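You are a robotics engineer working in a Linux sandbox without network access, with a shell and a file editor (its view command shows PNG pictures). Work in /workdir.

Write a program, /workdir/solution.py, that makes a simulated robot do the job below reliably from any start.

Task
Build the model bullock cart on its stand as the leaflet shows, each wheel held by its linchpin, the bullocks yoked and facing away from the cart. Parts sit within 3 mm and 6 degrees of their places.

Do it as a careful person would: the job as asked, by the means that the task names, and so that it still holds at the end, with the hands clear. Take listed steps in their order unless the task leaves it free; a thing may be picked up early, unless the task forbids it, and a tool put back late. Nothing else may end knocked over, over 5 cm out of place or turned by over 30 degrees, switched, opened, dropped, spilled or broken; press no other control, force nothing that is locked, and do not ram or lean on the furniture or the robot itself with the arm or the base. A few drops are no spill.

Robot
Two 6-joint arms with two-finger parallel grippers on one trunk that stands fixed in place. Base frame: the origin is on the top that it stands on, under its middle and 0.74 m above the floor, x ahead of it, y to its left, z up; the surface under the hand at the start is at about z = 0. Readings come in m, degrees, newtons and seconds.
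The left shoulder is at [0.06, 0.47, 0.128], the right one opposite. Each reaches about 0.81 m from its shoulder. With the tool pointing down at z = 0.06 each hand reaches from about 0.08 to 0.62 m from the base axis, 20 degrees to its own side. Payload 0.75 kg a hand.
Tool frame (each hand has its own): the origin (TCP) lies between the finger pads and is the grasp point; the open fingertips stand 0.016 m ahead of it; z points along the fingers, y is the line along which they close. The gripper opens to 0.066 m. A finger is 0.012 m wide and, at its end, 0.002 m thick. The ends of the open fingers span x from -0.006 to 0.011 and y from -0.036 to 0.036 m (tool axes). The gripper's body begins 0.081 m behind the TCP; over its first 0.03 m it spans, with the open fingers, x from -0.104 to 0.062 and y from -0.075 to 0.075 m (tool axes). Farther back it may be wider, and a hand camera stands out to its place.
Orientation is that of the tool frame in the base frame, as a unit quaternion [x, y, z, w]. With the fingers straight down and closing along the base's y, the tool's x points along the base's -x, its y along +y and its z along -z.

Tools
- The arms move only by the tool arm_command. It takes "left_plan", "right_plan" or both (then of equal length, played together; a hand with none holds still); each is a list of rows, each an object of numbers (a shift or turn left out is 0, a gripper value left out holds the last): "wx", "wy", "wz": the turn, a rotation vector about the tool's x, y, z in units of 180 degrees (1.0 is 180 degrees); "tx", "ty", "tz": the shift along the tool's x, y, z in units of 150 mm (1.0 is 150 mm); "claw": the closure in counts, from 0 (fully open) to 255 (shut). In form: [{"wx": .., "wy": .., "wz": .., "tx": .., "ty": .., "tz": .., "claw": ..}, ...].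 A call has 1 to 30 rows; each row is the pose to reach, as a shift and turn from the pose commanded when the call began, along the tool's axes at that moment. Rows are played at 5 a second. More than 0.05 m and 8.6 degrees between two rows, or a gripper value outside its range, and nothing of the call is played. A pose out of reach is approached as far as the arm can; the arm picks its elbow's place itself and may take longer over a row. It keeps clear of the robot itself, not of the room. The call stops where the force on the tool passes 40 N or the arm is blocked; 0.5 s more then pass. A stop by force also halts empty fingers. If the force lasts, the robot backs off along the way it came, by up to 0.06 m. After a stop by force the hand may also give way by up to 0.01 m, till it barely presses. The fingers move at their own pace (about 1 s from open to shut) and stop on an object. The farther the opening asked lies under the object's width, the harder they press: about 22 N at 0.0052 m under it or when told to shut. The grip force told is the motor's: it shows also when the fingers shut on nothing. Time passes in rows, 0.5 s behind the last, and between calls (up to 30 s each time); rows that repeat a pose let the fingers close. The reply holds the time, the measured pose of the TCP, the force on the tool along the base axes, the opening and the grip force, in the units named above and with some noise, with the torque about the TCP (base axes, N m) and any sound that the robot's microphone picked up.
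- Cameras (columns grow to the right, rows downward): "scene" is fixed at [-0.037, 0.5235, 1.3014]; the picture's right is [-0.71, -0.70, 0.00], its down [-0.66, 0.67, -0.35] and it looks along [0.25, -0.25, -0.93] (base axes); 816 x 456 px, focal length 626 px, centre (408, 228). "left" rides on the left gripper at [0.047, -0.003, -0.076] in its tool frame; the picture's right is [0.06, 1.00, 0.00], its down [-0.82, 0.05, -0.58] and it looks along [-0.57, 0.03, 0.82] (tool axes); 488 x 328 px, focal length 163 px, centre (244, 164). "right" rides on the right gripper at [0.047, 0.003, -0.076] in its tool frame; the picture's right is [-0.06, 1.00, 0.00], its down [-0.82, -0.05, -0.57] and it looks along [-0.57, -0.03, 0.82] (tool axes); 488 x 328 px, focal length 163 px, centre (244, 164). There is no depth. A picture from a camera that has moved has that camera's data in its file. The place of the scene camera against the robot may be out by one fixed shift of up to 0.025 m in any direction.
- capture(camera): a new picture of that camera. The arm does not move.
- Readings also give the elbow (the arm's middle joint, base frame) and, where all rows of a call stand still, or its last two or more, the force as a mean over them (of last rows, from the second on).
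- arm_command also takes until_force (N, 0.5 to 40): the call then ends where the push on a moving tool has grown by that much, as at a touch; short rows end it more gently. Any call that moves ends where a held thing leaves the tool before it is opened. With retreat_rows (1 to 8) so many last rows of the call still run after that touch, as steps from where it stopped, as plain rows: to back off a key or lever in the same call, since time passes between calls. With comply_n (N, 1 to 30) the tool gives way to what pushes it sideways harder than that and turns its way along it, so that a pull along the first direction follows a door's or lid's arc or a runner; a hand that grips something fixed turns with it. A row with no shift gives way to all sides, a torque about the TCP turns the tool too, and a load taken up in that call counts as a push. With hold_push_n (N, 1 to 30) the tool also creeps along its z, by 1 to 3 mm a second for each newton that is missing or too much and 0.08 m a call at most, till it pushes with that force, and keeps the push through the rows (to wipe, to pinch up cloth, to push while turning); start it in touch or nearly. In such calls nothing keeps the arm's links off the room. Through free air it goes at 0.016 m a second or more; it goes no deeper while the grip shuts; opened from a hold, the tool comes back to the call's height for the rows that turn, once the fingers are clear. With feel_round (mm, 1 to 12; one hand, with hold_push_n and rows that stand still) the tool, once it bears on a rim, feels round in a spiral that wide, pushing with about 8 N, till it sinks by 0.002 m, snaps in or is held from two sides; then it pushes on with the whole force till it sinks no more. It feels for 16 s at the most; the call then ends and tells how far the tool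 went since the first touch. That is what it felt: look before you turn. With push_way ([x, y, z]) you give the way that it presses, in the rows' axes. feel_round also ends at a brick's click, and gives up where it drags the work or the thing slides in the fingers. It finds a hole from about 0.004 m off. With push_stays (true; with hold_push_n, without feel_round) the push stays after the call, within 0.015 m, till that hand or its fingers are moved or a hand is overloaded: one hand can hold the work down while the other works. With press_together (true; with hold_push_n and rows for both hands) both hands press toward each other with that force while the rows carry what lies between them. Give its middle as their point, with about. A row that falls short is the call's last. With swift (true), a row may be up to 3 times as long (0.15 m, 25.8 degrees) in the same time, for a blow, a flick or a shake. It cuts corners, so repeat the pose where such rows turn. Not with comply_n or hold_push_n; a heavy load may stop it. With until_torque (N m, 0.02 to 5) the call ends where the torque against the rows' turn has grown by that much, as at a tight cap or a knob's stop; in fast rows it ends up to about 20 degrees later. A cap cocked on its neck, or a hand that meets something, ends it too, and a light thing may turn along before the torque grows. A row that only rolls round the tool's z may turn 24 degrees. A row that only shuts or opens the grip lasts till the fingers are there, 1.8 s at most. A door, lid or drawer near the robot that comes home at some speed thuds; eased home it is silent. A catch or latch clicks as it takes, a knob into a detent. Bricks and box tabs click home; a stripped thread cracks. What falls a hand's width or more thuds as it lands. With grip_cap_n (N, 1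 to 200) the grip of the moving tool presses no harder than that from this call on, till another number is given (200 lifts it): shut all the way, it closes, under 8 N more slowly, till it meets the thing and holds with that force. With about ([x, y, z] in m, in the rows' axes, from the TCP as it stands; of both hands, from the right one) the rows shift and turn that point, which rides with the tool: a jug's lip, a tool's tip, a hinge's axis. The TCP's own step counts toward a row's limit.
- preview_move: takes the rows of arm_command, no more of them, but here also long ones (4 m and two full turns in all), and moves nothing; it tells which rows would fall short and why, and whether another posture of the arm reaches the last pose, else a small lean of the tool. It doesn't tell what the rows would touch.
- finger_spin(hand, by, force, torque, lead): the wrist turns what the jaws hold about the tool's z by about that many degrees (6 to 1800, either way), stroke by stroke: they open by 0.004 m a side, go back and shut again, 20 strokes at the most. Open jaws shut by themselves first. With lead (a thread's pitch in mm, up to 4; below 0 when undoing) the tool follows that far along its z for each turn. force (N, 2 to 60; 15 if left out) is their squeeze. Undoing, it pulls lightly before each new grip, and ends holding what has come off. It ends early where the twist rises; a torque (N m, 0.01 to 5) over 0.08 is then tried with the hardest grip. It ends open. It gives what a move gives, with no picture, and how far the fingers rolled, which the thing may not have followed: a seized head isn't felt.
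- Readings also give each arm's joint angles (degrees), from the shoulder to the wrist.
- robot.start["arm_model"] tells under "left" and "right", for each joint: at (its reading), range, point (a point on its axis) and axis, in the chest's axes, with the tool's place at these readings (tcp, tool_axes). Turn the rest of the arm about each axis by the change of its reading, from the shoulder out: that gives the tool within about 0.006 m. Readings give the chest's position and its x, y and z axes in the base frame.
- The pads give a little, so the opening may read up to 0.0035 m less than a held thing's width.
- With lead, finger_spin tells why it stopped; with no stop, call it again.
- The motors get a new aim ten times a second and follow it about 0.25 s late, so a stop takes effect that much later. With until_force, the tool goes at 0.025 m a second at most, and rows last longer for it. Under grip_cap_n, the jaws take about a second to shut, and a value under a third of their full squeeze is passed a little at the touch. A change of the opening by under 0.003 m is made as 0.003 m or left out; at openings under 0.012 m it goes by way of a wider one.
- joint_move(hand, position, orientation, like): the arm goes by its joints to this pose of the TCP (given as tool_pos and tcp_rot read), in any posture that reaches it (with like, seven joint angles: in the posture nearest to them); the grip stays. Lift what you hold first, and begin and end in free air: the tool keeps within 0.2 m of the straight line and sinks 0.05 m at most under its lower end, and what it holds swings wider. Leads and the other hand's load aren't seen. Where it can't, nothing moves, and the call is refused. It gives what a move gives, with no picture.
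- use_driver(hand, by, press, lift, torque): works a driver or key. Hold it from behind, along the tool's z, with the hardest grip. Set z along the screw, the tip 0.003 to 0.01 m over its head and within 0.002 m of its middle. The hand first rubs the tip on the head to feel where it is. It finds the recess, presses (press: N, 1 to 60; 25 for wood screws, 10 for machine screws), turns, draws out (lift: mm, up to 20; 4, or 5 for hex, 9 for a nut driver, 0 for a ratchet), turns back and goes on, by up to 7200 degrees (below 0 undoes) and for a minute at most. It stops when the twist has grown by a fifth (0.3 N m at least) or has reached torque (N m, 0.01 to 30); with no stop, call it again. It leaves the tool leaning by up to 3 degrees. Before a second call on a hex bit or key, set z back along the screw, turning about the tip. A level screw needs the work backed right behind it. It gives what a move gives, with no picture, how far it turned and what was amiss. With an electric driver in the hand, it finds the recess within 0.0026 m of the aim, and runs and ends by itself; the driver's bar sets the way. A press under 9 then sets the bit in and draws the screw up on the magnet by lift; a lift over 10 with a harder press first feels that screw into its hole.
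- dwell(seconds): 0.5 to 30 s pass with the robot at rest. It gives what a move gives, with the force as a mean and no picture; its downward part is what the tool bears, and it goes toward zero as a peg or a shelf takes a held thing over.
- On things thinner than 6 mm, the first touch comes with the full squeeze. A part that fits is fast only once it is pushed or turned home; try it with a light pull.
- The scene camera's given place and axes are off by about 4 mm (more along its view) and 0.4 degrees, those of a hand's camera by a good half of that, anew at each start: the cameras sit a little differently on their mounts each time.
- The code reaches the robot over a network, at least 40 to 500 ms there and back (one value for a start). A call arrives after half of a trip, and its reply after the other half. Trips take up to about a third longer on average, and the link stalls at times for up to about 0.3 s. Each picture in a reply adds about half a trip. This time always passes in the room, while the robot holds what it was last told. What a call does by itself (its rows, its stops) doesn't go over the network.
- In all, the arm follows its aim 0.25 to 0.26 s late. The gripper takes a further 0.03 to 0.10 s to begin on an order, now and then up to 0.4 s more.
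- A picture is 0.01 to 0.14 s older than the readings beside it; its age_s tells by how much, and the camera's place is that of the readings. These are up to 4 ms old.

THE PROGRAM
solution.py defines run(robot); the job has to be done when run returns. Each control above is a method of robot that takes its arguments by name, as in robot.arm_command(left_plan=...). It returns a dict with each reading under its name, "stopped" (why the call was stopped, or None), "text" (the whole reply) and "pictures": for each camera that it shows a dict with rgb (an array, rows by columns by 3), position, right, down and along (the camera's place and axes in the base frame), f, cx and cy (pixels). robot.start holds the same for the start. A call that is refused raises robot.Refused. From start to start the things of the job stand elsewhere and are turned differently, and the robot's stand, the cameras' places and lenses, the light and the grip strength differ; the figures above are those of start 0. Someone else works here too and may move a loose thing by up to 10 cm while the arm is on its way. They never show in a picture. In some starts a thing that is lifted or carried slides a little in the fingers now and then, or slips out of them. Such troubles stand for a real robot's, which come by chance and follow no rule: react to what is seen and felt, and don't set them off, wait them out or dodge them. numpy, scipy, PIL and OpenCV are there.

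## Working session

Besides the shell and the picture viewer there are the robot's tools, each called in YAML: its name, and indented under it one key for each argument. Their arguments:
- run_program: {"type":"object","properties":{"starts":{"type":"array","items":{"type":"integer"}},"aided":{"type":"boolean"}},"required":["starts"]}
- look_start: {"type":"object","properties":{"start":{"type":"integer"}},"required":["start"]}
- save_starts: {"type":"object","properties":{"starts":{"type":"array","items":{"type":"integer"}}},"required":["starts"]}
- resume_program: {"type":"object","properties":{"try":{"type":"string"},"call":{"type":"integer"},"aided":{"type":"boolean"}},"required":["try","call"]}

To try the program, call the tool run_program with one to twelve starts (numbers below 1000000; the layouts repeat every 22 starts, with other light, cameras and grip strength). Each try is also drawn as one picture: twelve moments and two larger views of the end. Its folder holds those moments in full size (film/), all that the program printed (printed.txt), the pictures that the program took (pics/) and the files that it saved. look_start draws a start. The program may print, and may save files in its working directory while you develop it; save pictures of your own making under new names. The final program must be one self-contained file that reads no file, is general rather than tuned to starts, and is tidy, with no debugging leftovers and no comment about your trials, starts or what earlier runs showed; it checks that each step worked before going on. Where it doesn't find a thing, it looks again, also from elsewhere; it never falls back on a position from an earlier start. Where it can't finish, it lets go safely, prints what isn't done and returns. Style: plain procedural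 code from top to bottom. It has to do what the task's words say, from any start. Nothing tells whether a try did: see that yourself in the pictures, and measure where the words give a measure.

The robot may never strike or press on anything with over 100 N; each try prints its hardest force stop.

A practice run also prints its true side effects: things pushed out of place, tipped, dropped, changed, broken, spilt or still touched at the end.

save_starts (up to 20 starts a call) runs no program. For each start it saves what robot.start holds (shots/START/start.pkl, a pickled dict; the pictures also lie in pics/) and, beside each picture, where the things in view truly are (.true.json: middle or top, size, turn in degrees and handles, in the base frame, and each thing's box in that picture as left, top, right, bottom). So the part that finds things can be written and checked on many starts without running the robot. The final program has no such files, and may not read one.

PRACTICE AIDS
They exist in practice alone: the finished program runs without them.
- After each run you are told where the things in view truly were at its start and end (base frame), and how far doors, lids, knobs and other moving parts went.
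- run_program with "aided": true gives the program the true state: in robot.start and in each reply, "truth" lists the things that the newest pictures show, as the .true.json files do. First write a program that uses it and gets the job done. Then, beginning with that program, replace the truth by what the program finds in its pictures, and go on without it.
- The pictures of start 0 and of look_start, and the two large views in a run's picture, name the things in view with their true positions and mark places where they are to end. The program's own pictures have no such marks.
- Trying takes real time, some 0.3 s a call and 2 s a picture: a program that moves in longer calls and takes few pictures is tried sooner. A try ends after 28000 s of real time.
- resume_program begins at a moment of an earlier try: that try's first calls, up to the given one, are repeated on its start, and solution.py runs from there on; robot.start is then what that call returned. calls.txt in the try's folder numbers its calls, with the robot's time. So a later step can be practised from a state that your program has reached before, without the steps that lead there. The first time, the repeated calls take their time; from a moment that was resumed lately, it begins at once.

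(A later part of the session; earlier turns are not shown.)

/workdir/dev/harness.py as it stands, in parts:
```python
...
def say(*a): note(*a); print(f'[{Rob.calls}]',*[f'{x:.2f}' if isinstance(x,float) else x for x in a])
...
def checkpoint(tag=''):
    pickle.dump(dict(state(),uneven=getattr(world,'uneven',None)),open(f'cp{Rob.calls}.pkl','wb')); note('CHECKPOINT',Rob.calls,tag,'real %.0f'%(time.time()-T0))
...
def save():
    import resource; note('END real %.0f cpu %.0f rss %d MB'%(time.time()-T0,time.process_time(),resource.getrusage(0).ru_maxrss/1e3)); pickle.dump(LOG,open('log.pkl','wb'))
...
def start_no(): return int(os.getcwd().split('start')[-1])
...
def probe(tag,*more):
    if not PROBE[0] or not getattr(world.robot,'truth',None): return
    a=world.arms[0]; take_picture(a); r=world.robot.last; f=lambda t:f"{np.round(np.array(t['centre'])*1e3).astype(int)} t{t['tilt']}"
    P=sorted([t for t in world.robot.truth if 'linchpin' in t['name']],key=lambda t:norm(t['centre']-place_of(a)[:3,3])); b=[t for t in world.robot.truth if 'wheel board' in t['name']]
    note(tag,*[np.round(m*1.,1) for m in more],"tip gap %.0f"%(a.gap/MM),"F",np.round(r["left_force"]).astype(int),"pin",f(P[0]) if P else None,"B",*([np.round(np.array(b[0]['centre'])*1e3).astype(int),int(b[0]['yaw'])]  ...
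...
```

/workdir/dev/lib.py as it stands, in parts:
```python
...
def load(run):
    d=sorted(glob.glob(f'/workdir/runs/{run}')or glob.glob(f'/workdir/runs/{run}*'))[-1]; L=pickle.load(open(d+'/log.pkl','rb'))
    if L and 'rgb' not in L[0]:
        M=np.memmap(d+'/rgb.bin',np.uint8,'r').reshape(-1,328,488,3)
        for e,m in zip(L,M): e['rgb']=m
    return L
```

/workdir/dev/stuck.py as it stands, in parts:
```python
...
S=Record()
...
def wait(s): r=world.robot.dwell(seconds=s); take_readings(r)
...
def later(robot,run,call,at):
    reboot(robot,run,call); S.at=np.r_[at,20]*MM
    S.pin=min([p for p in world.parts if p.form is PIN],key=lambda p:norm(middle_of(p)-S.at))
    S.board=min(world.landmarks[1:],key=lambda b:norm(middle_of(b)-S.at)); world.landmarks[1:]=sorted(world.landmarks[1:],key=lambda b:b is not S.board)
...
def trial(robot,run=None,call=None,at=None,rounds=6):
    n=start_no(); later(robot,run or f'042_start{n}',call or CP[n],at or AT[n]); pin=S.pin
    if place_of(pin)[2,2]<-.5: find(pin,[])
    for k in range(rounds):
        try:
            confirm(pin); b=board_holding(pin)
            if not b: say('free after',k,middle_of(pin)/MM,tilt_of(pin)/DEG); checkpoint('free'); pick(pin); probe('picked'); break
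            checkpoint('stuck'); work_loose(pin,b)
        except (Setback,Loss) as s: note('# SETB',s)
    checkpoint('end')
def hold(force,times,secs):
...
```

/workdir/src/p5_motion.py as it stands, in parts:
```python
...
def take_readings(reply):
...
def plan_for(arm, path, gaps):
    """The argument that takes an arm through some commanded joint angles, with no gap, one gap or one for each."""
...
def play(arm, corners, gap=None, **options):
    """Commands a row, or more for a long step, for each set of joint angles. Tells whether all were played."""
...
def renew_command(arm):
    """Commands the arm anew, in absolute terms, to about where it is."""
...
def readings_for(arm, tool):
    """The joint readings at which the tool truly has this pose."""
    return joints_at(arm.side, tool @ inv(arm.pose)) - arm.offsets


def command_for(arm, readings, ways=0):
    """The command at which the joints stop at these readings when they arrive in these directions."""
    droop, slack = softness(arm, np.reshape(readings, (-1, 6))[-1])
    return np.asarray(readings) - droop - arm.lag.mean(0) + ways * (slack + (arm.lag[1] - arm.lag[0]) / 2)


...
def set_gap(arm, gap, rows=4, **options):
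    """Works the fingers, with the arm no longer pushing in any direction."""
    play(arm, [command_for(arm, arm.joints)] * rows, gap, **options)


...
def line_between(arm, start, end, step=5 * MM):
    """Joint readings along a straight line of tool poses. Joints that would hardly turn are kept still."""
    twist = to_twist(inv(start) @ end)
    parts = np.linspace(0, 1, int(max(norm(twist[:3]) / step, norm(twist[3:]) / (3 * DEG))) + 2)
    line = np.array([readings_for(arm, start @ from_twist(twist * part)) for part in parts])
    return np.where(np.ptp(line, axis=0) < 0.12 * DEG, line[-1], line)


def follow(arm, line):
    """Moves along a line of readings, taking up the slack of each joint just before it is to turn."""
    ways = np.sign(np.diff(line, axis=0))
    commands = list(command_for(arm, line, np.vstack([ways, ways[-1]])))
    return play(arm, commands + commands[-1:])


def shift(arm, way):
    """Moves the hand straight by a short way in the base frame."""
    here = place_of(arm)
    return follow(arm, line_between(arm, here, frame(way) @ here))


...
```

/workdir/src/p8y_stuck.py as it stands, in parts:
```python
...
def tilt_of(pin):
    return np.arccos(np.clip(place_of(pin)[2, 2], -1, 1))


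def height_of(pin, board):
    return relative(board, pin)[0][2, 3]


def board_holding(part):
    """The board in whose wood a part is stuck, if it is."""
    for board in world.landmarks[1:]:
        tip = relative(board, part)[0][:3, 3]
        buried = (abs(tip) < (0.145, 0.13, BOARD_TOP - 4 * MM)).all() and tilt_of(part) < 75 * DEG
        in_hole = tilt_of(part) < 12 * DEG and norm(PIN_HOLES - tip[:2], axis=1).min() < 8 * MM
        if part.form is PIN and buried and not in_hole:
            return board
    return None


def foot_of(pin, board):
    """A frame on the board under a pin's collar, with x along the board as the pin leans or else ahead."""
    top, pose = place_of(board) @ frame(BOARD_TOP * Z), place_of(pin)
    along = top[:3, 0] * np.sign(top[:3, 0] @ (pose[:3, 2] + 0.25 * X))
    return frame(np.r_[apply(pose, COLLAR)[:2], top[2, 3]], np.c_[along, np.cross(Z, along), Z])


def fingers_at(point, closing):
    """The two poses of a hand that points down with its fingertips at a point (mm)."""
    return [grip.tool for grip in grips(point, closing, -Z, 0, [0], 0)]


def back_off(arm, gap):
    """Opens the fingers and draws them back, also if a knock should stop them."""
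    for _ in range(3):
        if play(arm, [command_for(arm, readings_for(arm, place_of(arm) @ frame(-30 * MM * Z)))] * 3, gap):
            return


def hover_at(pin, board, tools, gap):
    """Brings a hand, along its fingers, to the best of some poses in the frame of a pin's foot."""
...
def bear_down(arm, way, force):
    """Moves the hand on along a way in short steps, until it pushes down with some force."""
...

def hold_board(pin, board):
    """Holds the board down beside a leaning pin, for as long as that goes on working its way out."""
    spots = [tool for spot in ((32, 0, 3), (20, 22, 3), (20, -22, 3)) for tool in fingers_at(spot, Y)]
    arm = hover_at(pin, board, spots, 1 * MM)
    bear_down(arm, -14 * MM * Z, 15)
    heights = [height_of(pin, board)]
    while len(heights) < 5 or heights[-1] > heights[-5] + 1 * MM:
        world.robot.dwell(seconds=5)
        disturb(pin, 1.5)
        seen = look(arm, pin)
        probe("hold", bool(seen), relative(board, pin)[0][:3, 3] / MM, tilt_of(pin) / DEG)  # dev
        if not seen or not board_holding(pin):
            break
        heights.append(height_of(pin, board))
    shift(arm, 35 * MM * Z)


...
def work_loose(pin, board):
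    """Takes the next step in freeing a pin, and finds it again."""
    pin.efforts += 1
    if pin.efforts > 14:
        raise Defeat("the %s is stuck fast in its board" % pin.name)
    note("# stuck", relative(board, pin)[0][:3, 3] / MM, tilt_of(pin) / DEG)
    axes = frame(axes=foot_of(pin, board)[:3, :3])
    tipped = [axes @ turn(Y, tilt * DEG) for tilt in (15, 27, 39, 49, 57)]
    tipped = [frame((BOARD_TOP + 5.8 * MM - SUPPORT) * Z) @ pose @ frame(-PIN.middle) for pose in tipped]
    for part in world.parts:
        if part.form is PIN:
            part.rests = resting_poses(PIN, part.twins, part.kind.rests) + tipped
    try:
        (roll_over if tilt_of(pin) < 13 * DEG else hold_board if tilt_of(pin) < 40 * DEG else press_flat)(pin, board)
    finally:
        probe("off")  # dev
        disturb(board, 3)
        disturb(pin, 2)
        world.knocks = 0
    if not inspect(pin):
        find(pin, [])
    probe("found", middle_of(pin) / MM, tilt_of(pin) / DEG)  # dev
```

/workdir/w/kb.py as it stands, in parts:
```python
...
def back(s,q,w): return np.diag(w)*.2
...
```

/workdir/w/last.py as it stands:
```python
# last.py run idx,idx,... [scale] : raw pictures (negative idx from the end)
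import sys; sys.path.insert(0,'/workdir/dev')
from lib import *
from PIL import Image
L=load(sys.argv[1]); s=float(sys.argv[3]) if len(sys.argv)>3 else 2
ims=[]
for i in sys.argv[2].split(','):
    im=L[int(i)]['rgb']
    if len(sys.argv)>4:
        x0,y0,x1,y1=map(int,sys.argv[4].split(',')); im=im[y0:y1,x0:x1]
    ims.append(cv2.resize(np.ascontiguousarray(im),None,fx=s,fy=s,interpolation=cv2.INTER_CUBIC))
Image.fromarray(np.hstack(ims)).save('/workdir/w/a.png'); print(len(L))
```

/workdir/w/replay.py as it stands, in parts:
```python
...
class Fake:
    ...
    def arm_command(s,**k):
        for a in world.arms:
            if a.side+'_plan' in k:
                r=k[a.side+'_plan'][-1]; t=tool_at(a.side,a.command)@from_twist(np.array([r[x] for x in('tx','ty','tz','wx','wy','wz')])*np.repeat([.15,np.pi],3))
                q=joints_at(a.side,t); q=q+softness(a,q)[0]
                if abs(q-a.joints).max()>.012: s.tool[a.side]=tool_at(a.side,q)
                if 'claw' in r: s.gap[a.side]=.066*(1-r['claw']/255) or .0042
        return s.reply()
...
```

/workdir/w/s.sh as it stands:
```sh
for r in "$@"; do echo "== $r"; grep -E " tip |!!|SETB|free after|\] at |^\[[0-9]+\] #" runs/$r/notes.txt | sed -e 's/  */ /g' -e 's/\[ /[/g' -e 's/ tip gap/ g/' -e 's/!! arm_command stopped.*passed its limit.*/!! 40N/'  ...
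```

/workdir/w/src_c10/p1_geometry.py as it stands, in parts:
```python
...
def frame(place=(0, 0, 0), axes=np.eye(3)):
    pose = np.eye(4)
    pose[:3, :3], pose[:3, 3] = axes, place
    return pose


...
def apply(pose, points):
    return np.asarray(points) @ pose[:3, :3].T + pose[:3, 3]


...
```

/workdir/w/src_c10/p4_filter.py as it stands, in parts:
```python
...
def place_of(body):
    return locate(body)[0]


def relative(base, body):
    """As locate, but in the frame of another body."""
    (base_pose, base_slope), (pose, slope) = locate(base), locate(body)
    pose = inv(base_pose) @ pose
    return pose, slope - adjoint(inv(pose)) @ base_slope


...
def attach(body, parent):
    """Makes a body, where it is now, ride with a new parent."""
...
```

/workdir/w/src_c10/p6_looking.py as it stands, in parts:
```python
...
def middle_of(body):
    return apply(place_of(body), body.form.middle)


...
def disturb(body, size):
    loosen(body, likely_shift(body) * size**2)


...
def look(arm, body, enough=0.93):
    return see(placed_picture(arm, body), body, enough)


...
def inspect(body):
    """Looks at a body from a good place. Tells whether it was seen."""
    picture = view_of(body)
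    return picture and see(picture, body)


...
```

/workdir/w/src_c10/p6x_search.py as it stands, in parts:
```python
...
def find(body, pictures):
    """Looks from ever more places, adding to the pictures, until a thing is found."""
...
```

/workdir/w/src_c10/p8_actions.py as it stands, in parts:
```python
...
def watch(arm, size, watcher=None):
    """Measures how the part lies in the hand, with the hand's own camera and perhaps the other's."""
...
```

resume_program:
  try: "042_start1"
  call: 131
  aided: true

```text
start 1: the program ran to its end; ended at 706 s after 269 calls; force stops 0; side effects: none; picture: runs/085_start1/film.png
truly, at the start (base frame, m): cart stand middle [0.306, 0.19, 0.04], turned -95.0 degrees; cart wheel middle [0.405, 0.525, 0.044], turned 0.0 degrees; brass linchpin middle [0.215, 0.528, 0.023], turned -164.0 degrees; cart side rail middle [0.396, -0.107, 0.026], turned -94.0 degrees; cart wheel middle [0.405, 0.45, 0.044], turned 0.0 degrees; brass linchpin middle [0.194, 0.403, 0.006], turned -180.0 degrees; cart side rail middle [0.392, -0.162, 0.026], turned -94.0 degrees; white toy bullock middle [0.394, 0.37, 0.047], turned -90.0 degrees; black toy bullock middle [0.399, -0.047, 0.047], turned -94.0 degrees; cart bed middle [0.339, 0.022, 0.035], turned -94.0 degrees; cart yoke middle [0.246, -0.102, 0.027], turned -94.0 degrees; green peg doll middle [0.219, 0.594, 0.021], turned -124.0 degrees; cart body board middle [0.329, -0.057, 0.011], turned -94.0 degrees; green cloth middle [0.388, -0.278, 0.024], its own corners [[0.388, -0.267, 0.001], [0.304, -0.326, 0.002], [0.439, -0.246, 0.033], [0.515, -0.295, 0.001]], 17% lying open; cart leaflet middle [0.603, 0.222, 0.133], turned -92.0 degrees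; cart wheel board middle [0.345, 0.45, 0.007], turned -90.0 degrees
truly, at the end (base frame, m): cart stand middle [0.306, 0.19, 0.04], turned -95.0 degrees; cart wheel middle [0.375, 0.228, 0.057], turned 175.0 degrees; brass linchpin middle [0.233, 0.522, 0.025], turned -162.0 degrees; cart side rail middle [0.396, -0.107, 0.026], turned -94.0 degrees; cart wheel middle [0.367, 0.139, 0.057], turned -5.0 degrees; brass linchpin middle [0.194, 0.403, 0.006], turned -180.0 degrees; cart side rail middle [0.392, -0.162, 0.026], turned -94.0 degrees; white toy bullock middle [0.395, 0.368, 0.047], turned -89.0 degrees; black toy bullock middle [0.399, -0.047, 0.047], turned -94.0 degrees; cart bed middle [0.339, 0.022, 0.035], turned -94.0 degrees; cart yoke middle [0.246, -0.102, 0.027], turned -94.0 degrees; green peg doll middle [0.219, 0.594, 0.021], turned -124.0 degrees; cart wheel board middle [0.345, 0.446, 0.007], turned -89.0 degrees; yellow plug middle [0.259, -0.434, 0.02], turned -90.0 degrees; yellow plug middle [0.259, -0.392, 0.02], turned -90.0 degrees; green plug middle [0.259, -0.476, 0.02], turned -90.0 degrees
```

```bash
cd /workdir; sh w/s.sh 085_start1 | grep -v hover
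```

```text
== 085_start1
[143] # stuck [-128.55 76.95 5.02] 2.11
[153] off g 21 F [2 0 -1] pin [218 532 20] t26 B [346 453 7] -91
[156] found [219.4 529.5 18.3] 14.40 g 21 F [10 4 -2] pin [218 532 20] t26 B [346 453 7] -91
[158] # stuck [-131.93 79.64 2.9 ] 19.32
[174] down g 0 F [-7 -1 20] pin [219 532 21] t28 B [346 453 7] -91
[177] hold 1.00 [-135.5 78.5 4.5] 27.60 g 0 F [-6 -1 21] pin [219 532 22] t27 B [346 453 7] -91
[180] hold 1.00 [-134.7 78.7 6.1] 27.10 g 0 F [-7 -1 22] pin [220 532 24] t26 B [346 453 7] -91
[183] hold 1.00 [-133.4 78.8 8.3] 25.30 g 0 F [-6 -2 21] pin [221 533 27] t24 B [346 453 7] -91
[186] hold 1.00 [-132.7 79.6 9.4] 23.70 g 0 F [-7 -2 21] pin [221 533 27] t23 B [346 453 7] -91
[189] hold 1.00 [-132.8 79.5 9.7] 24.90 g 0 F [-6 -1 21] pin [221 533 27] t24 B [346 453 7] -91
[192] hold 1.00 [-132.5 79.7 9.5] 24.70 g 0 F [-7 -1 20] pin [222 533 27] t24 B [346 453 7] -91
[195] hold 1.00 [-132.3 79.4 9.5] 24.80 g 0 F [-6 -2 22] pin [222 533 27] t24 B [346 453 7] -91
[198] hold 1.00 [-132. 79.7 9.5] 24.30 g 0 F [-6 -2 21] pin [222 533 27] t24 B [346 453 7] -91
[200] off g 0 F [0 1 -8] pin [222 532 26] t21 B [346 452 7] -91
[203] found [221.8 529.4 24.5] 22.90 g 0 F [1 1 5] pin [222 531 24] t23 B [346 452 7] -90
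[205] # stuck [-131.94 78.09 7.28] 23.05
[221] down g 0 F [-2 -2 18] pin [222 530 22] t25 B [345 452 7] -90
[224] hold 1.00 [-131.8 78.1 6.6] 25.30 g 0 F [-3 -1 20] pin [222 531 24] t24 B [345 452 7] -90
[227] hold 1.00 [-130.6 78.6 7.8] 23.70 g 0 F [-3 -1 19] pin [223 531 26] t22 B [345 452 7] -90
[230] hold 1.00 [-129.7 79.7 9.6] 22.30 g 0 F [-3 -1 18] pin [223 531 28] t21 B [345 452 7] -90
[233] hold 1.00 [-129.2 79.4 9.5] 21.80 g 0 F [-4 -1 18] pin [223 532 27] t21 B [345 452 7] -90
[236] hold 1.00 [-128.9 79.3 9.8] 21.40 g 0 F [-4 -1 18] pin [224 532 28] t21 B [345 452 7] -90
[239] hold 1.00 [-128.7 79.4 10. ] 21.70 g 0 F [-4 -1 19] pin [224 531 28] t21 B [345 452 7] -90
[241] off g 0 F [1 0 -7] pin [224 530 26] t19 B [345 451 7] -90
[244] found [224.2 527.6 24.8] 19.90 g 0 F [0 0 5] pin [224 529 25] t21 B [345 451 7] -90
[246] # stuck [-128.93 78.1 8. ] 21.11
[257] down g 0 F [-4 -2 18] pin [224 528 21] t25 B [345 450 7] -90
[260] hold 1.00 [-128.7 78.2 6.1] 24.50 g 0 F [-6 -4 19] pin [224 529 23] t24 B [345 450 7] -90
[263] hold 1.00 [-127.8 78.4 7. ] 24.40 g 0 F [-4 -3 18] pin [225 529 25] t22 B [345 450 7] -90
[266] hold 1.00 [-126.5 78.6 8.8] 22.30 g 0 F [-4 -2 19] pin [225 529 27] t21 B [345 450 7] -90
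[269] hold 1.00 [-126.2 78.9 9.3] 22.00 g 0 F [-5 -2 20] pin [226 529 28] t20 B [345 450 7] -90
[272] hold 1.00 [-126. 79.4 9.9] 21.60 g 0 F [-4 -2 19] pin [226 529 28] t20 B [345 450 7] -90
[275] hold 1.00 [-125.6 79.4 10.1] 21.30 g 0 F [-4 -2 19] pin [226 530 28] t20 B [345 450 7] -90
[277] off g 0 F [1 -1 -6] pin [226 528 26] t18 B [345 450 7] -90
[280] found [226.1 526. 25.5] 19.90 g 0 F [9 2 0] pin [226 527 25] t20 B [345 450 7] -90
[282] # stuck [-126.23 78.39 7.04] 22.03
[295] down g 0 F [-9 -2 19] pin [226 526 21] t25 B [345 449 7] -89
[298] hold 1.00 [-126.1 78.2 5.8] 25.10 g 0 F [-8 -3 21] pin [226 526 23] t24 B [345 449 7] -89
[301] hold 1.00 [-124.8 78.3 6.7] 23.80 g 0 F [-9 -2 22] pin [227 526 25] t23 B [345 449 7] -89
[304] hold 1.00 [-123.8 78.8 8.8] 22.10 g 0 F [-8 -2 21] pin [228 527 27] t21 B [345 449 7] -89
[307] hold 1.00 [-123.4 79.4 9.5] 21.60 g 0 F [-8 -3 22] pin [228 527 27] t21 B [345 449 7] -89
[310] hold 1.00 [-123.1 79.3 9.5] 21.50 g 0 F [-7 -3 22] pin [228 528 28] t20 B [345 449 7] -89
[313] hold 1.00 [-122.8 79.6 9.9] 21.30 g 0 F [-8 -2 22] pin [229 527 28] t21 B [345 449 7] -89
[316] hold 1.00 [-122.7 79.6 9.6] 21.90 g 0 F [-7 -2 22] pin [229 527 28] t20 B [345 449 7] -89
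[318] off g 0 F [1 0 -7] pin [228 526 26] t18 B [345 449 7] -89
[321] found [228.8 524.5 25.5] 20.50 g 0 F [-4 -3 -2] pin [228 525 25] t20 B [345 449 7] -89
[323] # stuck [-122.65 78.17 7.26] 21.86
[337] down g 0 F [-4 0 19] pin [228 524 22] t24 B [345 448 7] -89
[340] hold 1.00 [-122.5 78. 6.3] 24.50 g 0 F [-4 0 18] pin [229 524 24] t23 B [345 448 7] -89
[343] hold 1.00 [-121.6 78.1 7.3] 24.00 g 0 F [-4 0 18] pin [230 525 26] t22 B [345 448 7] -89
[346] hold 1.00 [-120.6 79.3 9.2] 22.00 g 0 F [-4 0 18] pin [230 526 28] t20 B [345 448 7] -89
[349] hold 1.00 [-120.5 79. 9.6] 22.30 g 0 F [-4 1 19] pin [230 526 28] t20 B [345 448 7] -89
[352] hold 1.00 [-119.9 79.5 9.9] 21.20 g 0 F [-4 0 19] pin [231 526 28] t21 B [345 448 7] -89
[355] hold 1.00 [-119.8 79.3 10.1] 21.50 g 0 F [-4 0 18] pin [231 526 28] t21 B [345 448 7] -89
[357] off g 0 F [0 0 -7] pin [231 524 27] t18 B [345 448 7] -89
[360] found [231.1 522.1 25.3] 20.60 g 0 F [0 1 6] pin [230 524 25] t21 B [345 447 7] -89
[362] # stuck [-119.56 78.36 6.71] 21.66
[374] down g 0 F [-4 0 18] pin [231 523 22] t25 B [345 447 7] -89
[377] hold 1.00 [-119.8 78.3 6.2] 24.60 g 0 F [-5 0 20] pin [231 523 24] t24 B [345 447 7] -89
[380] hold 1.00 [-118.9 78.7 7.8] 23.90 g 0 F [-4 0 19] pin [232 523 26] t22 B [345 447 7] -89
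[383] hold 1.00 [-117.6 79.4 9.3] 21.60 g 0 F [-5 0 19] pin [232 524 28] t20 B [345 447 7] -89
[386] hold 1.00 [-117.2 79.4 9.4] 21.00 g 0 F [-4 -1 19] pin [233 524 28] t20 B [345 447 7] -89
[389] hold 1.00 [-117.2 79.4 9.9] 21.40 g 0 F [-5 -1 19] pin [233 524 28] t20 B [345 447 7] -89
[392] hold 1.00 [-116.8 79.5 9.9] 21.30 g 0 F [-5 0 18] pin [233 524 27] t21 B [345 447 7] -89
[395] hold 1.00 [-116.8 79.3 9.7] 21.90 g 0 F [-5 0 18] pin [233 524 27] t21 B [345 447 7] -89
[397] off g 0 F [1 0 -7] pin [233 523 27] t18 B [345 447 7] -89
[400] found [233.5 520.7 25.2] 20.40 g 0 F [7 0 1] pin [233 522 25] t20 B [345 446 7] -89
```

```bash
cd /workdir; sed -n 150,305p src/p7_planning.py
```

```text
def reach_costs(arm, scene, tools, gap, way):
    """For each of some tool poses, what it costs to have the hand there and to leave along a way."""
    cover, costs = hand_balls(gap), np.full(len(tools), np.inf)
    rough = np.maximum(strain(arm, tools), strain(arm, frame(1.4 * way) @ tools)) + 1 + tools[:, 2, 2]
    rough += np.maximum(norm(tools[:, :3, 3] - SHOULDER[arm.side], axis=1) - 0.56, 0) / 0.04
    best = cheapest(rough, 300)
    best = best[cheapest(rough[best] + crowding(clearances(scene, tools[best], cover[::7]), 0.5 * MM), 10)]
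    costs[best] = rough[best]
    for part, least, weight in ((0, 0.5 * MM, 1), (0.2, 1 * MM, 0.4), (0.5, 1.2 * MM, 0.4), (1, 1.2 * MM, 0.4)):
        best = best[np.isfinite(costs[best])]
        costs[best] += weight * crowding(clearances(scene, frame(way * part) @ tools[best], cover), least)
    return costs


def seat_costs(arm, part, grip, scene):
    base = place_of(part.base)
    way = base[:3, :3] @ part.way * (part.depth + STAND_OFF)
    return grip.cost + reach_costs(arm, scene, base @ part.seat @ part.twins @ grip.tool, grip.width + LET_GO, way)


@lru_cache(200)
def pass_costs(kind, give):
    """For each grip and twin, what it costs to take a part from a hand that has the grip give."""
    giver = np.vstack([hand_balls(give.width - 1 * MM), hand_balls(give.width + LET_GO)])
    scene = Record(tree=cKDTree(giver[:, :3]), slabs=[], floor=0)
    costs = np.full((len(kind.grips), len(kind.twins)), np.inf)
    for row, take in zip(costs, kind.grips):
        tools = inv(give.tool) @ np.array(kind.twins) @ take.tool
        apart = tools[:, 2, 2] < np.cos(55 * DEG)
        if apart.any():
            shut = hand_balls(take.width - 1 * MM)[1:-len(PALM_BALLS):2]
            clear = clearances(scene, tools[apart], np.vstack([shut, hand_balls(opening(take))[::2]]), -9)
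            clear[:, -len(PALM_BALLS) // 2:] -= 12 * MM
            row[apart] = PASS_COST + take.cost + crowding(clear, 2.5 * MM) + 0.3 * abs(tools[apart, 2, 2] + 0.2)
    return costs


def costs_to_finish(part, passes):
    """For each arm and grip, the cost of seating the part after at most so many hand-overs."""
    scene, grips = obstacles(part), part.kind.grips
    costs = {arm: part.blind + [seat_costs(arm, part, grip, scene).min() for grip in grips] for arm in world.arms}
    for _ in range(passes):
        steps = np.array([pass_costs(part.kind, give).min(1) for give in grips])
        costs = {arm: np.minimum(costs[arm], (steps + costs[arm.other]).min(1)) for arm in world.arms}
    return costs


def vary(costs, part):
    """After failures, the choice is left more and more to chance."""
    return costs + world.chance.uniform(0, min(0.5 * part.tries, 2), np.shape(costs))


def grip_like(grip, **changes):
    return Record(**{**vars(grip), **changes})


def pick_options(arm, part, grip, freedom, scene, way):
    """The costs of a grip on each twin; with some freedom also askew, and with more from any side and opened less.

    The part turns to fit as the fingers shut.
    """
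    askew, twins = min(12 * DEG, 4 * MM / grip.width), np.tile(part.twins, (1 + 12 * freedom, 1, 1))
    ranges = np.array([0, 0, 0, askew, 8 * DEG, askew]) * freedom
    if freedom > 1:
        twins, grip = world.chance.choice(twins, 800), grip_like(grip, spare=7 * MM)
        ranges += (3 * MM, 0, 1.5 * MM, 0, 165 * DEG, 0)
    twists = world.chance.uniform(-ranges, ranges, (len(twins), 6))
    twists[:len(part.twins)] = 0
    twists[:, [0, 2, 3, 5]] *= grip.play
    tools = twins @ grip.tool @ motions(frame(), grip.pinch, twists)
    costs = reach_costs(arm, scene, place_of(part) @ tools, opening(grip), way) + grip.cost
    costs = vary(costs + norm(twists / (6 * MM, 1, 3 * MM, askew, 1, askew), axis=1), part)
    return [(costs[k], grip_like(grip, tool=tools[k])) for k in cheapest(costs, 10)]


def is_reachable(arm, grip, part, way):
    """Whether the robot would let a hand make a grip, with a little to spare from the arm's base."""
    inward = (SHOULDER[arm.side] - middle_of(part)) * (1, 1, 0)
    if norm(inward) > 0.21:
        return True
    if abs(arm.gap - opening(grip)) > 1.5 * MM:
        set_gap(arm, opening(grip))
    tool = frame(2 * MM * unit(inward)) @ place_of(part) @ grip.tool
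    return allowed(arm, [line_between(arm, frame(way * out) @ tool, tool) for out in (1.3, 0.9)])


def ways_on(arm, part, grip, finish):
    """For a part held with a grip: the costs of seating each twin, and of passing it to each grip and twin."""
    return (seat_costs(arm, part, grip, obstacles(part)) + blindness(part, grip),
            pass_costs(part.kind, grip) + finish[arm.other][:, None])


def plan_pick(part, way):
    """The arm and the grip with which to take a part that lies still."""
    scene, plans = obstacles(), [(np.inf, None, None)]
    lowest = moved(place_of(part), part.cover)[:, 2].min()
    scene.floor = max(lowest, 0) * (lowest < 4 * MM)
    for freedom, limit in enumerate((PASS_COST + 2, 4 * PASS_COST, np.inf)):
        finish = costs_to_finish(part, 2 * (freedom > 0))
        options = [(cost + min(finish[arm][g], 10), cost, arm, option)
                   for arm in world.arms for g, grip in enumerate(part.kind.grips)
                   for cost, option in pick_options(arm, part, grip, freedom, scene, way)]
        options = [option for option in sorted(options, key=itemgetter(0))[:100] if option[0] < limit + 3]
        reachable = (option for option in options if is_reachable(*option[2:], part, way))
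        for _, cost, arm, grip in itertools.islice(reachable, 1 + 4 * freedom):
            plans.append((cost + min(12, *map(np.min, ways_on(arm, part, grip, finish))), arm, grip))
        cost, arm, grip = min(plans, key=itemgetter(0))
        if cost < limit:
            note("plan", part.name, arm.side, "w", grip.width / MM, grip.tool[:3, 2], len(options), cost, freedom, (place_of(part) @ grip.tool)[:3, 2])
            return arm, grip
    raise Setback("no way to take the " + part.name)


def plan_held(arm, part):
    """Either the pose in which to seat a held part, or else the grip with which the other hand is to take it."""
    grip = Record(tool=inv(part.pose), width=arm.gap + 0.7 * MM, cost=0)
    seats, passes = (vary(costs, part) for costs in ways_on(arm, part, grip, costs_to_finish(part, 2)))
    note("held", seats.min(), passes.min())
    if seats.min() > max(passes.min(), PASS_COST + 2):
        g, t = np.unravel_index(passes.argmin(), passes.shape)
        return None, grip_like(part.kind.grips[g], tool=part.twins[t] @ part.kind.grips[g].tool)
    if np.isinf(seats.min()):
        raise Setback("no way to seat the " + part.name)
    note("seat", arm.side, seats.min(), (place_of(part.base) @ part.seat @ part.twins[seats.argmin()] @ grip.tool)[:3, 2])
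    return part.seat @ part.twins[seats.argmin()], None


def meeting_places(giver, part, grip):
    """Poses of a held part, the best first, at which the other hand can take it with a grip."""
    count = 20000
    poses = np.tile(frame(), (count, 1, 1))
    poses[:, :3, :3] = Rotation.random(count, random_state=world.chance).as_matrix()
    poses[:, :3, 3] = world.chance.uniform((0.24, -0.08, 0.14), (0.38, 0.08, 0.22), (count, 3))
    gives, takes = poses @ inv(part.pose), poses @ grip.tool
    facing = (takes[:, 1, 2] - gives[:, 1, 2]) * np.sign(SHOULDER[giver.side][1])
    costs = strain(giver, gives) + strain(giver.other, takes) - facing + 0.5 * (gives[:, 2, 2] + takes[:, 2, 2])
    costs += 0.1 * abs(joints_at(giver.side, gives) - giver.joints).max(1)
    best, scene = cheapest(costs, 60), obstacles()
    clear = np.minimum(room(scene, gives[best], load_balls(giver), 0.05),
                       room(scene, takes[best], hand_balls(opening(grip)), 0.05))
    return poses[best[clear > 20 * MM]]


def resting_places(arm, part):
    """Tool poses, the best first, that would leave a held part lying on a free and even place on a board."""
    chance, scene, cover, poses = world.chance, obstacles(), part.cover[::9], []
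    for _ in range(3000):
        spot = apply(place_of(chance.choice(world.landmarks[1:])), np.r_[chance.uniform(-0.08, 0.08, 2), 0.017])
        lying = chance.choice(part.rests) @ chance.choice(part.twins)
        poses.append(frame(spot) @ turn(Z, chance.uniform(0, 7)) @ lying)
    poses = np.array(poses)[room(scene, frame(22 * MM * Z) @ poses, cover) > 20 * MM]
    uneven = np.array([(world.uneven.query(moved(pose, cover)[:, :2])[0] < 15 * MM).mean() for pose in poses])
    tools = (poses @ inv(part.pose))[uneven <= np.percentile(np.r_[uneven, 1], 20)]
    return tools[cheapest(reach_costs(arm, scene, tools, arm.gap + LET_GO, 30 * MM * Z), 5)]
```

```bash
cd /workdir; python3 - <<'EOF'
import sys; sys.path.insert(0,'w'); from sub import *
fn('p8y','hold_board','''
def pluck(arm, pin):
    """Shuts the fingers on the head of a pin that has nearly come out, and lifts it before it can sink back."""
    here, heights = place_of(arm), np.array([8, 15, 15, 15, 15, 20, 26, 26]) * MM
    path = command_for(arm, [readings_for(arm, frame(height * Z) @ here) for height in heights])
    take_readings(world.robot.arm_command(**plan_for(arm, path, np.array([18, 18, 0, 0, 0, 0, 0, 0]) * MM)))
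    renew_command(arm)
    probe("plucked")  # dev
    if arm.gap < 8 * MM:
        return back_off(arm, 26 * MM)
    pin.pose = frame((place_of(arm)[2, 3] - here[2, 3] - 15 * MM) * Z) @ pin.pose
    attach(pin, arm)
    arm.held = pin
    shift(arm, 20 * MM * Z)
    watch(arm, 2)


def draw_out(pin, board):
    """Holds the board down to either side of a leaning pin for as long as that works its way up, then takes it."""
    arm = hover_at(pin, board, fingers_at((9, 0, 3), Y), 26 * MM)
    bear_down(arm, -14 * MM * Z, 15)
    heights = [height_of(pin, board)]
    while len(heights) < 5 or heights[-1] > heights[-4] + 0.7 * MM:
        world.robot.dwell(seconds=5)
        disturb(pin, 1.5)
        seen = look(arm, pin)
        probe("hold", bool(seen), relative(board, pin)[0][:3, 3] / MM, tilt_of(pin) / DEG)  # dev
        heights.append(height_of(pin, board) * bool(seen))
    checkpoint("risen")
    if heights[-1] > 8 * MM and tilt_of(pin) < 40 * DEG:
        pluck(arm, pin)
    else:
        shift(arm, 35 * MM * Z)
''')
sub('p8y','else hold_board if','else draw_out if')
sub('p8y','''    if not inspect(pin):
        find(pin, [])''','''    if not pin.parent and not inspect(pin):
        find(pin, [])''')
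sub('p8y','BOARD_TOP - 4 * MM)).all()','BOARD_TOP - 2 * MM)).all()')
sub('dev/stuck.py',"checkpoint('stuck'); work_loose(pin,b)\n","checkpoint('stuck'); work_loose(pin,b)\n            if pin.parent: say('free after',k,'held',middle_of(pin)/MM); break\n")
EOF
grep CHECK runs/085_start1/notes.txt | head -3
cat > solution.py <<'EOF'
import sys; sys.path.insert(0,'/workdir/dev')
from stuck import *
def run(robot):
  try: trial(robot,'085_start1',158,(218,532),rounds=3) if start_no()==1 else trial(robot,rounds=6)
  finally: save()
EOF
```

```text
[143] CHECKPOINT 143 stuck real 31
[158] CHECKPOINT 158 stuck real 41
[205] CHECKPOINT 205 stuck real 83
```

resume_program:
  try: "085_start1"
  call: 158
  aided: true

```text
start 1: the program ran to its end; ended at 373 s after 46 calls; force stops 0; side effects: cart pin is still touched; cart board left does not stay where it was left; picture: runs/086_start1/film.png
truly, at the start (base frame, m): cart stand middle [0.306, 0.19, 0.04], turned -95.0 degrees; cart wheel middle [0.405, 0.525, 0.044], turned 0.0 degrees; brass linchpin middle [0.215, 0.528, 0.023], turned -164.0 degrees; cart side rail middle [0.396, -0.107, 0.026], turned -94.0 degrees; cart wheel middle [0.405, 0.45, 0.044], turned 0.0 degrees; brass linchpin middle [0.194, 0.403, 0.006], turned -180.0 degrees; cart side rail middle [0.392, -0.162, 0.026], turned -94.0 degrees; white toy bullock middle [0.394, 0.37, 0.047], turned -90.0 degrees; black toy bullock middle [0.399, -0.047, 0.047], turned -94.0 degrees; cart bed middle [0.339, 0.022, 0.035], turned -94.0 degrees; cart yoke middle [0.246, -0.102, 0.027], turned -94.0 degrees; green peg doll middle [0.219, 0.594, 0.021], turned -124.0 degrees; cart body board middle [0.329, -0.057, 0.011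], turned -94.0 degrees; green cloth middle [0.388, -0.278, 0.024], its own corners [[0.388, -0.267, 0.001], [0.304, -0.326, 0.002], [0.439, -0.246, 0.033], [0.515, -0.295, 0.001]], 17% lying open; cart leaflet middle [0.603, 0.222, 0.133], turned -92.0 degrees; cart wheel board middle [0.345, 0.45, 0.007], turned -90.0 degrees
truly, at the end (base frame, m): cart stand middle [0.306, 0.19, 0.04], turned -95.0 degrees; cart wheel middle [0.375, 0.228, 0.057], turned 175.0 degrees; brass linchpin middle [0.225, 0.534, 0.067], turned -171.0 degrees; cart side rail middle [0.396, -0.107, 0.026], turned -94.0 degrees; cart wheel middle [0.367, 0.139, 0.057], turned -5.0 degrees; brass linchpin middle [0.194, 0.403, 0.006], turned -180.0 degrees; cart side rail middle [0.392, -0.162, 0.026], turned -94.0 degrees; white toy bullock middle [0.385, 0.353, 0.059], turned -98.0 degrees; black toy bullock middle [0.399, -0.047, 0.047], turned -94.0 degrees; cart bed middle [0.339, 0.022, 0.035], turned -94.0 degrees; cart yoke middle [0.246, -0.102, 0.027], turned -94.0 degrees; green peg doll middle [0.219, 0.594, 0.021], turned -124.0 degrees; cart wheel board middle [0.34, 0.44, 0.027], turned -98.0 degrees; white plug middle [0.259, 0.704, 0.02], turned -90.0 degrees; yellow plug middle [0.259, -0.434, 0.02], turned -90.0 degrees; yellow plug middle [0.259, -0.392, 0.02], turned -90.0 degrees
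[204] free after 0 held [220.7  532.18  50.29]
```

```bash
cd /workdir; sh w/s.sh 086_start1 | grep -v hover
```

```text
== 086_start1
[160] # stuck [-133.5 79.33 3.74] 22.18
[176] down g 26 F [-7 -1 21] pin [219 532 21] t28 B [346 453 7] -91
[179] hold 1.00 [-135. 78.5 4.5] 26.70 g 26 F [-7 -1 23] pin [219 532 22] t27 B [346 453 7] -91
[182] hold 1.00 [-134.3 78.7 6. ] 27.00 g 26 F [-7 -1 22] pin [220 532 24] t26 B [346 453 7] -91
[185] hold 1.00 [-133. 78.5 7.7] 25.50 g 26 F [-6 -2 23] pin [221 532 26] t24 B [346 453 7] -91
[188] hold 1.00 [-132.3 79.9 8.6] 24.00 g 26 F [-7 -2 22] pin [221 533 27] t23 B [346 453 7] -91
[191] hold 1.00 [-132.1 79.6 9.3] 23.20 g 26 F [-7 0 21] pin [221 533 27] t23 B [346 453 7] -91
[194] hold 1.00 [-131.3 79.9 8.9] 22.20 g 26 F [-7 -2 22] pin [222 533 27] t23 B [346 453 7] -91
[197] hold 1.00 [-131.2 79.3 8.8] 22.90 g 26 F [-7 0 21] pin [222 533 27] t22 B [346 453 7] -91
[200] plucked g 8 F [0 0 -2] pin [228 534 48] t13 B [346 444 18] -95
[203] off g 8 F [1 2 -10] pin [226 534 66] t5 B [341 440 27] -98
[204] found [220.7 532.2 50.3] 23.30 g 8 F [1 2 -10] pin [226 534 67] t5 B [340 440 27] -98
[204] free after 0 held [220.7 532.18 50.29]
```

```bash
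cd /workdir; grep CHECK runs/086_start1/notes.txt; cat >> dev/stuck.py <<'EOF'
def deep(robot,run,call,at):
    later(robot,run,call,at); pin=S.pin; arm=world.arms[0]; F=foot_of(pin,S.board)
    for gap in (12,9,6,6,3,3,0):
        ok=play(arm,[arm.command]*5,gap*MM); probe('gap',gap,apply(inv(F)@place_of(arm),TIP*MM)/MM)
    for h in (3,3,4):
        shift(arm,h*MM*Z); probe('up'); wait(3); probe('wait')
    set_gap(arm,.021); shift(arm,35*MM*Z); probe('off'); checkpoint('end')
EOF
cat > solution.py <<'EOF'
import sys; sys.path.insert(0,'/workdir/dev')
from stuck import *
def run(robot):
  try: deep(robot,'086_start1',197,(222,533))
  finally: save()
EOF
```

```text
[160] CHECKPOINT 160 stuck real 19
[197] CHECKPOINT 197 risen real 54
[204] CHECKPOINT 204 end real 60
```

resume_program:
  try: "086_start1"
  call: 197
  aided: true

```text
start 1: the program ran to its end; ended at 402 s after 30 calls; force stops 1, the hardest at 40 N; side effects: none; picture: runs/087_start1/film.png
truly, at the start (base frame, m): cart stand middle [0.306, 0.19, 0.04], turned -95.0 degrees; cart wheel middle [0.405, 0.525, 0.044], turned 0.0 degrees; brass linchpin middle [0.215, 0.528, 0.023], turned -164.0 degrees; cart side rail middle [0.396, -0.107, 0.026], turned -94.0 degrees; cart wheel middle [0.405, 0.45, 0.044], turned 0.0 degrees; brass linchpin middle [0.194, 0.403, 0.006], turned -180.0 degrees; cart side rail middle [0.392, -0.162, 0.026], turned -94.0 degrees; white toy bullock middle [0.394, 0.37, 0.047], turned -90.0 degrees; black toy bullock middle [0.399, -0.047, 0.047], turned -94.0 degrees; cart bed middle [0.339, 0.022, 0.035], turned -94.0 degrees; cart yoke middle [0.246, -0.102, 0.027], turned -94.0 degrees; green peg doll middle [0.219, 0.594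, 0.021], turned -124.0 degrees; cart body board middle [0.329, -0.057, 0.011], turned -94.0 degrees; green cloth middle [0.388, -0.278, 0.024], its own corners [[0.388, -0.267, 0.001], [0.304, -0.326, 0.002], [0.439, -0.246, 0.033], [0.515, -0.295, 0.001]], 17% lying open; cart leaflet middle [0.603, 0.222, 0.133], turned -92.0 degrees; cart wheel board middle [0.345, 0.45, 0.007], turned -90.0 degrees
truly, at the end (base frame, m): cart stand middle [0.306, 0.19, 0.04], turned -95.0 degrees; cart wheel middle [0.375, 0.228, 0.057], turned 175.0 degrees; brass linchpin middle [0.226, 0.536, 0.03], turned -176.0 degrees; cart side rail middle [0.396, -0.107, 0.026], turned -94.0 degrees; cart wheel middle [0.367, 0.139, 0.057], turned -5.0 degrees; brass linchpin middle [0.177, 0.404, 0.006], turned -1.0 degrees; cart side rail middle [0.392, -0.162, 0.026], turned -94.0 degrees; white toy bullock middle [0.365, 0.343, 0.047], turned -103.0 degrees; black toy bullock middle [0.399, -0.047, 0.047], turned -94.0 degrees; cart bed middle [0.339, 0.022, 0.035], turned -94.0 degrees; cart yoke middle [0.246, -0.102, 0.027], turned -94.0 degrees; green peg doll middle [0.219, 0.597, 0.021], turned -123.0 degrees; cart wheel board middle [0.333, 0.431, 0.007], turned -103.0 degrees; white plug middle [0.259, 0.704, 0.02], turned -90.0 degrees; yellow plug middle [0.259, -0.434, 0.02], turned -90.0 degrees; yellow plug middle [0.259, -0.392, 0.02], turned -90.0 degrees
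```

```bash
cd /workdir; sh w/s.sh 087_start1 | grep -v hover
```

```text
== 087_start1
[199] gap 12.00 [6.8 -0.3 0.2] g 13 F [-2 -2 21] pin [222 533 27] t22 B [346 453 7] -91
[201] gap 9.00 [7. -0.2 0.2] g 10 F [-3 0 19] pin [223 533 27] t24 B [346 453 7] -91
[202] !! 40N
[204] gap 6.00 [7.5 2.1 0.4] g 8 F [1 3 4] pin [224 535 27] t14 B [347 453 7] -92
[206] gap 6.00 [7.8 2.5 0.5] g 9 F [2 5 0] pin [225 536 26] t8 B [348 451 7] -93
[208] gap 3.00 [7.3 2.4 0.5] g 8 F [0 2 0] pin [227 536 27] t6 B [348 448 7] -94
[210] gap 3.00 [7.4 2.8 0.5] g 8 F [-3 -5 0] pin [226 536 27] t5 B [345 446 7] -95
[212] gap 0.00 [7.6 2.7 0.6] g 8 F [-1 1 1] pin [225 536 27] t4 B [343 444 7] -96
[214] up g 8 F [2 1 -11] pin [225 536 28] t4 B [342 443 8] -97
[216] wait g 8 F [1 4 -8] pin [228 537 30] t5 B [341 439 8] -99
[218] up g 8 F [2 1 -9] pin [227 536 31] t3 B [338 438 9] -100
[220] wait g 7 F [0 1 -8] pin [227 536 33] t1 B [336 434 9] -102
[222] up g 7 F [0 -2 -11] pin [226 536 35] t1 B [334 432 10] -102
[224] wait g 7 F [2 2 -9] pin [227 536 37] t0 B [334 431 10] -103
[227] off g 21 F [0 0 -7] pin [226 536 30] t2 B [333 431 7] -103
```

```bash
cd /workdir; python3 - <<'EOF'
import sys; sys.path.insert(0,'w'); from sub import *
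fn('p8y','pluck','''
def pluck(arm):
    """Lets the board hang a little from a pin that has nearly come out, till it slides off, and lays the pin down."""
    set_gap(arm, arm.gap, 2)
    set_gap(arm, 0)
    probe("shut")  # dev
    shift(arm, 9 * MM * Z)
    probe("up")  # dev
    for _ in range(6):  # dev
        world.robot.dwell(seconds=4)
        probe("hang")  # dev
    shift(arm, np.array([0, -4, -3]) * MM)
    set_gap(arm, 26 * MM)
''')
sub('p8y','''        pluck(arm, pin)
    else:
        shift(arm, 35 * MM * Z)''','''        pluck(arm)
    shift(arm, 35 * MM * Z)''')
sub('p8y','if not pin.parent and not inspect(pin):','if not inspect(pin):')
EOF
cat > solution.py <<'EOF'
import sys; sys.path.insert(0,'/workdir/dev')
from stuck import *
def run(robot):
  try: later(robot,'086_start1',197,(222,533)); a=world.arms[0]; pluck(a); shift(a,.035*Z); probe('off'); wait(5); probe('later')
  finally: save()
EOF
```

```text
(no output)
```

resume_program:
  try: "086_start1"
  call: 197
  aided: true

```text
start 1: the program ran to its end; ended at 411 s after 23 calls; force stops 0; side effects: none; picture: runs/088_start1/film.png
truly, at the start (base frame, m): cart stand middle [0.306, 0.19, 0.04], turned -95.0 degrees; cart wheel middle [0.405, 0.525, 0.044], turned 0.0 degrees; brass linchpin middle [0.215, 0.528, 0.023], turned -164.0 degrees; cart side rail middle [0.396, -0.107, 0.026], turned -94.0 degrees; cart wheel middle [0.405, 0.45, 0.044], turned 0.0 degrees; brass linchpin middle [0.194, 0.403, 0.006], turned -180.0 degrees; cart side rail middle [0.392, -0.162, 0.026], turned -94.0 degrees; white toy bullock middle [0.394, 0.37, 0.047], turned -90.0 degrees; black toy bullock middle [0.399, -0.047, 0.047], turned -94.0 degrees; cart bed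 middle [0.339, 0.022, 0.035], turned -94.0 degrees; cart yoke middle [0.246, -0.102, 0.027], turned -94.0 degrees; green peg doll middle [0.219, 0.594, 0.021], turned -124.0 degrees; cart body board middle [0.329, -0.057, 0.011], turned -94.0 degrees; green cloth middle [0.388, -0.278, 0.024], its own corners [[0.388, -0.267, 0.001], [0.304, -0.326, 0.002], [0.439, -0.246, 0.033], [0.515, -0.295, 0.001]], 17% lying open; cart leaflet middle [0.603, 0.222, 0.133], turned -92.0 degrees; cart wheel board middle [0.345, 0.45, 0.007], turned -90.0 degrees
truly, at the end (base frame, m): cart stand middle [0.306, 0.19, 0.04], turned -95.0 degrees; cart wheel middle [0.375, 0.228, 0.057], turned 175.0 degrees; brass linchpin middle [0.294, 0.538, 0.02], turned 30.0 degrees; cart side rail middle [0.396, -0.107, 0.026], turned -94.0 degrees; cart wheel middle [0.367, 0.139, 0.057], turned -5.0 degrees; brass linchpin middle [0.194, 0.403, 0.006], turned -180.0 degrees; cart side rail middle [0.392, -0.162, 0.026], turned -94.0 degrees; white toy bullock middle [0.375, 0.328, 0.026], turned -2.0 degrees; black toy bullock middle [0.399, -0.047, 0.047], turned -94.0 degrees; cart bed middle [0.339, 0.022, 0.035], turned -94.0 degrees; cart yoke middle [0.246, -0.102, 0.027], turned -94.0 degrees; green peg doll middle [0.219, 0.594, 0.021], turned -124.0 degrees; cart wheel board middle [0.347, 0.444, 0.007], turned -95.0 degrees; white plug middle [0.259, 0.704, 0.02], turned -90.0 degrees; yellow plug middle [0.259, -0.434, 0.02], turned -90.0 degrees; yellow plug middle [0.259, -0.392, 0.02], turned -90.0 degrees
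```

```bash
cd /workdir; sh w/s.sh 088_start1 | grep -v hover
```

```text
== 088_start1
[200] shut g 8 F [3 0 0] pin [221 534 28] t15 B [345 452 7] -92
[202] up g 8 F [0 4 -12] pin [221 534 36] t8 B [344 450 11] -93
[204] hang g 8 F [1 3 -9] pin [225 534 38] t4 B [346 445 11] -95
[206] hang g 8 F [0 0 -6] pin [226 534 40] t1 B [347 444 7] -95
[208] hang g 8 F [1 1 -5] pin [227 534 41] t1 B [347 444 7] -95
[210] hang g 8 F [3 2 -4] pin [227 535 41] t1 B [347 444 7] -95
[212] hang g 8 F [3 1 -3] pin [227 535 41] t1 B [347 444 7] -95
[214] hang g 8 F [3 1 -2] pin [228 535 42] t1 B [347 444 7] -95
[218] off g 26 F [0 0 -8] pin [294 538 20] t90 B [347 444 7] -95
[220] later g 26 F [2 1 -4] pin [294 538 20] t90 B [347 444 7] -95
```

```bash
cd /workdir; python3 - <<'EOF'
import pickle
import sys; sys.path.insert(0,'dev')
from lib import *
L=pickle.load(open('runs/088_start1/log.pkl','rb'))
for e in L: print(e['call'],[(t['name'][-7:],np.round(np.array(t['centre'])*1e3).astype(int).tolist(),t.get('tilt')) for t in e['truth'] if 'bullock' in t['name']])
EOF
grep -i -E "thud|sound|click" runs/088_start1/calls.txt | head; python3 w/last.py 088_start1 0,3,8 0.9
```

```text
200 [('bullock', [391, 372, 47], 0), ('bullock', [399, -47, 47], 0)]
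202 [('bullock', [391, 368, 49], 2), ('bullock', [399, -47, 47], 0)]
204 [('bullock', [390, 361, 49], 2), ('bullock', [399, -47, 47], 0)]
206 [('bullock', [375, 328, 26], 90), ('bullock', [399, -47, 47], 0)]
208 [('bullock', [375, 328, 26], 90), ('bullock', [399, -47, 47], 0)]
210 [('bullock', [375, 328, 26], 90), ('bullock', [399, -47, 47], 0)]
212 [('bullock', [375, 328, 26], 90), ('bullock', [399, -47, 47], 0)]
214 [('bullock', [375, 328, 26], 90), ('bullock', [399, -47, 47], 0)]
218 [('bullock', [375, 328, 26], 90), ('bullock', [399, -47, 47], 0)]
220 [('bullock', [375, 328, 26], 90), ('bullock', [399, -47, 47], 0)]
10
```

View /workdir/w/a.png

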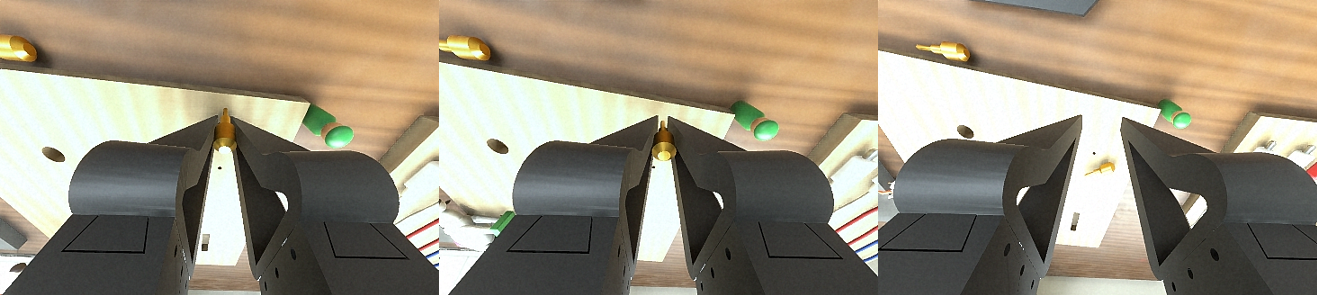

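```bash
cd /workdir; python3 - <<'EOF'
import sys; sys.path.insert(0,'w'); from sub import *
fn('p8y','pluck','''
def pluck(arm):
    """Pulls on a pin that has nearly come out, so slowly that the board stays behind, and lays it down beside."""
    set_gap(arm, arm.gap, 2)
    set_gap(arm, 0)
    here = place_of(arm)
    probe("shut")  # dev
    for _ in range(3):
        follow(arm, line_between(arm, place_of(arm), frame(3 * MM * Z) @ place_of(arm), 0.12 * MM))
        probe("up", (place_of(arm) - here)[2, 3] / MM)  # dev
    follow(arm, line_between(arm, place_of(arm), frame(np.array([0, -4, 2]) * MM) @ here, 1 * MM))
    probe("lowered")  # dev
    set_gap(arm, 26 * MM)
''')
EOF
```

```text
(no output)
```

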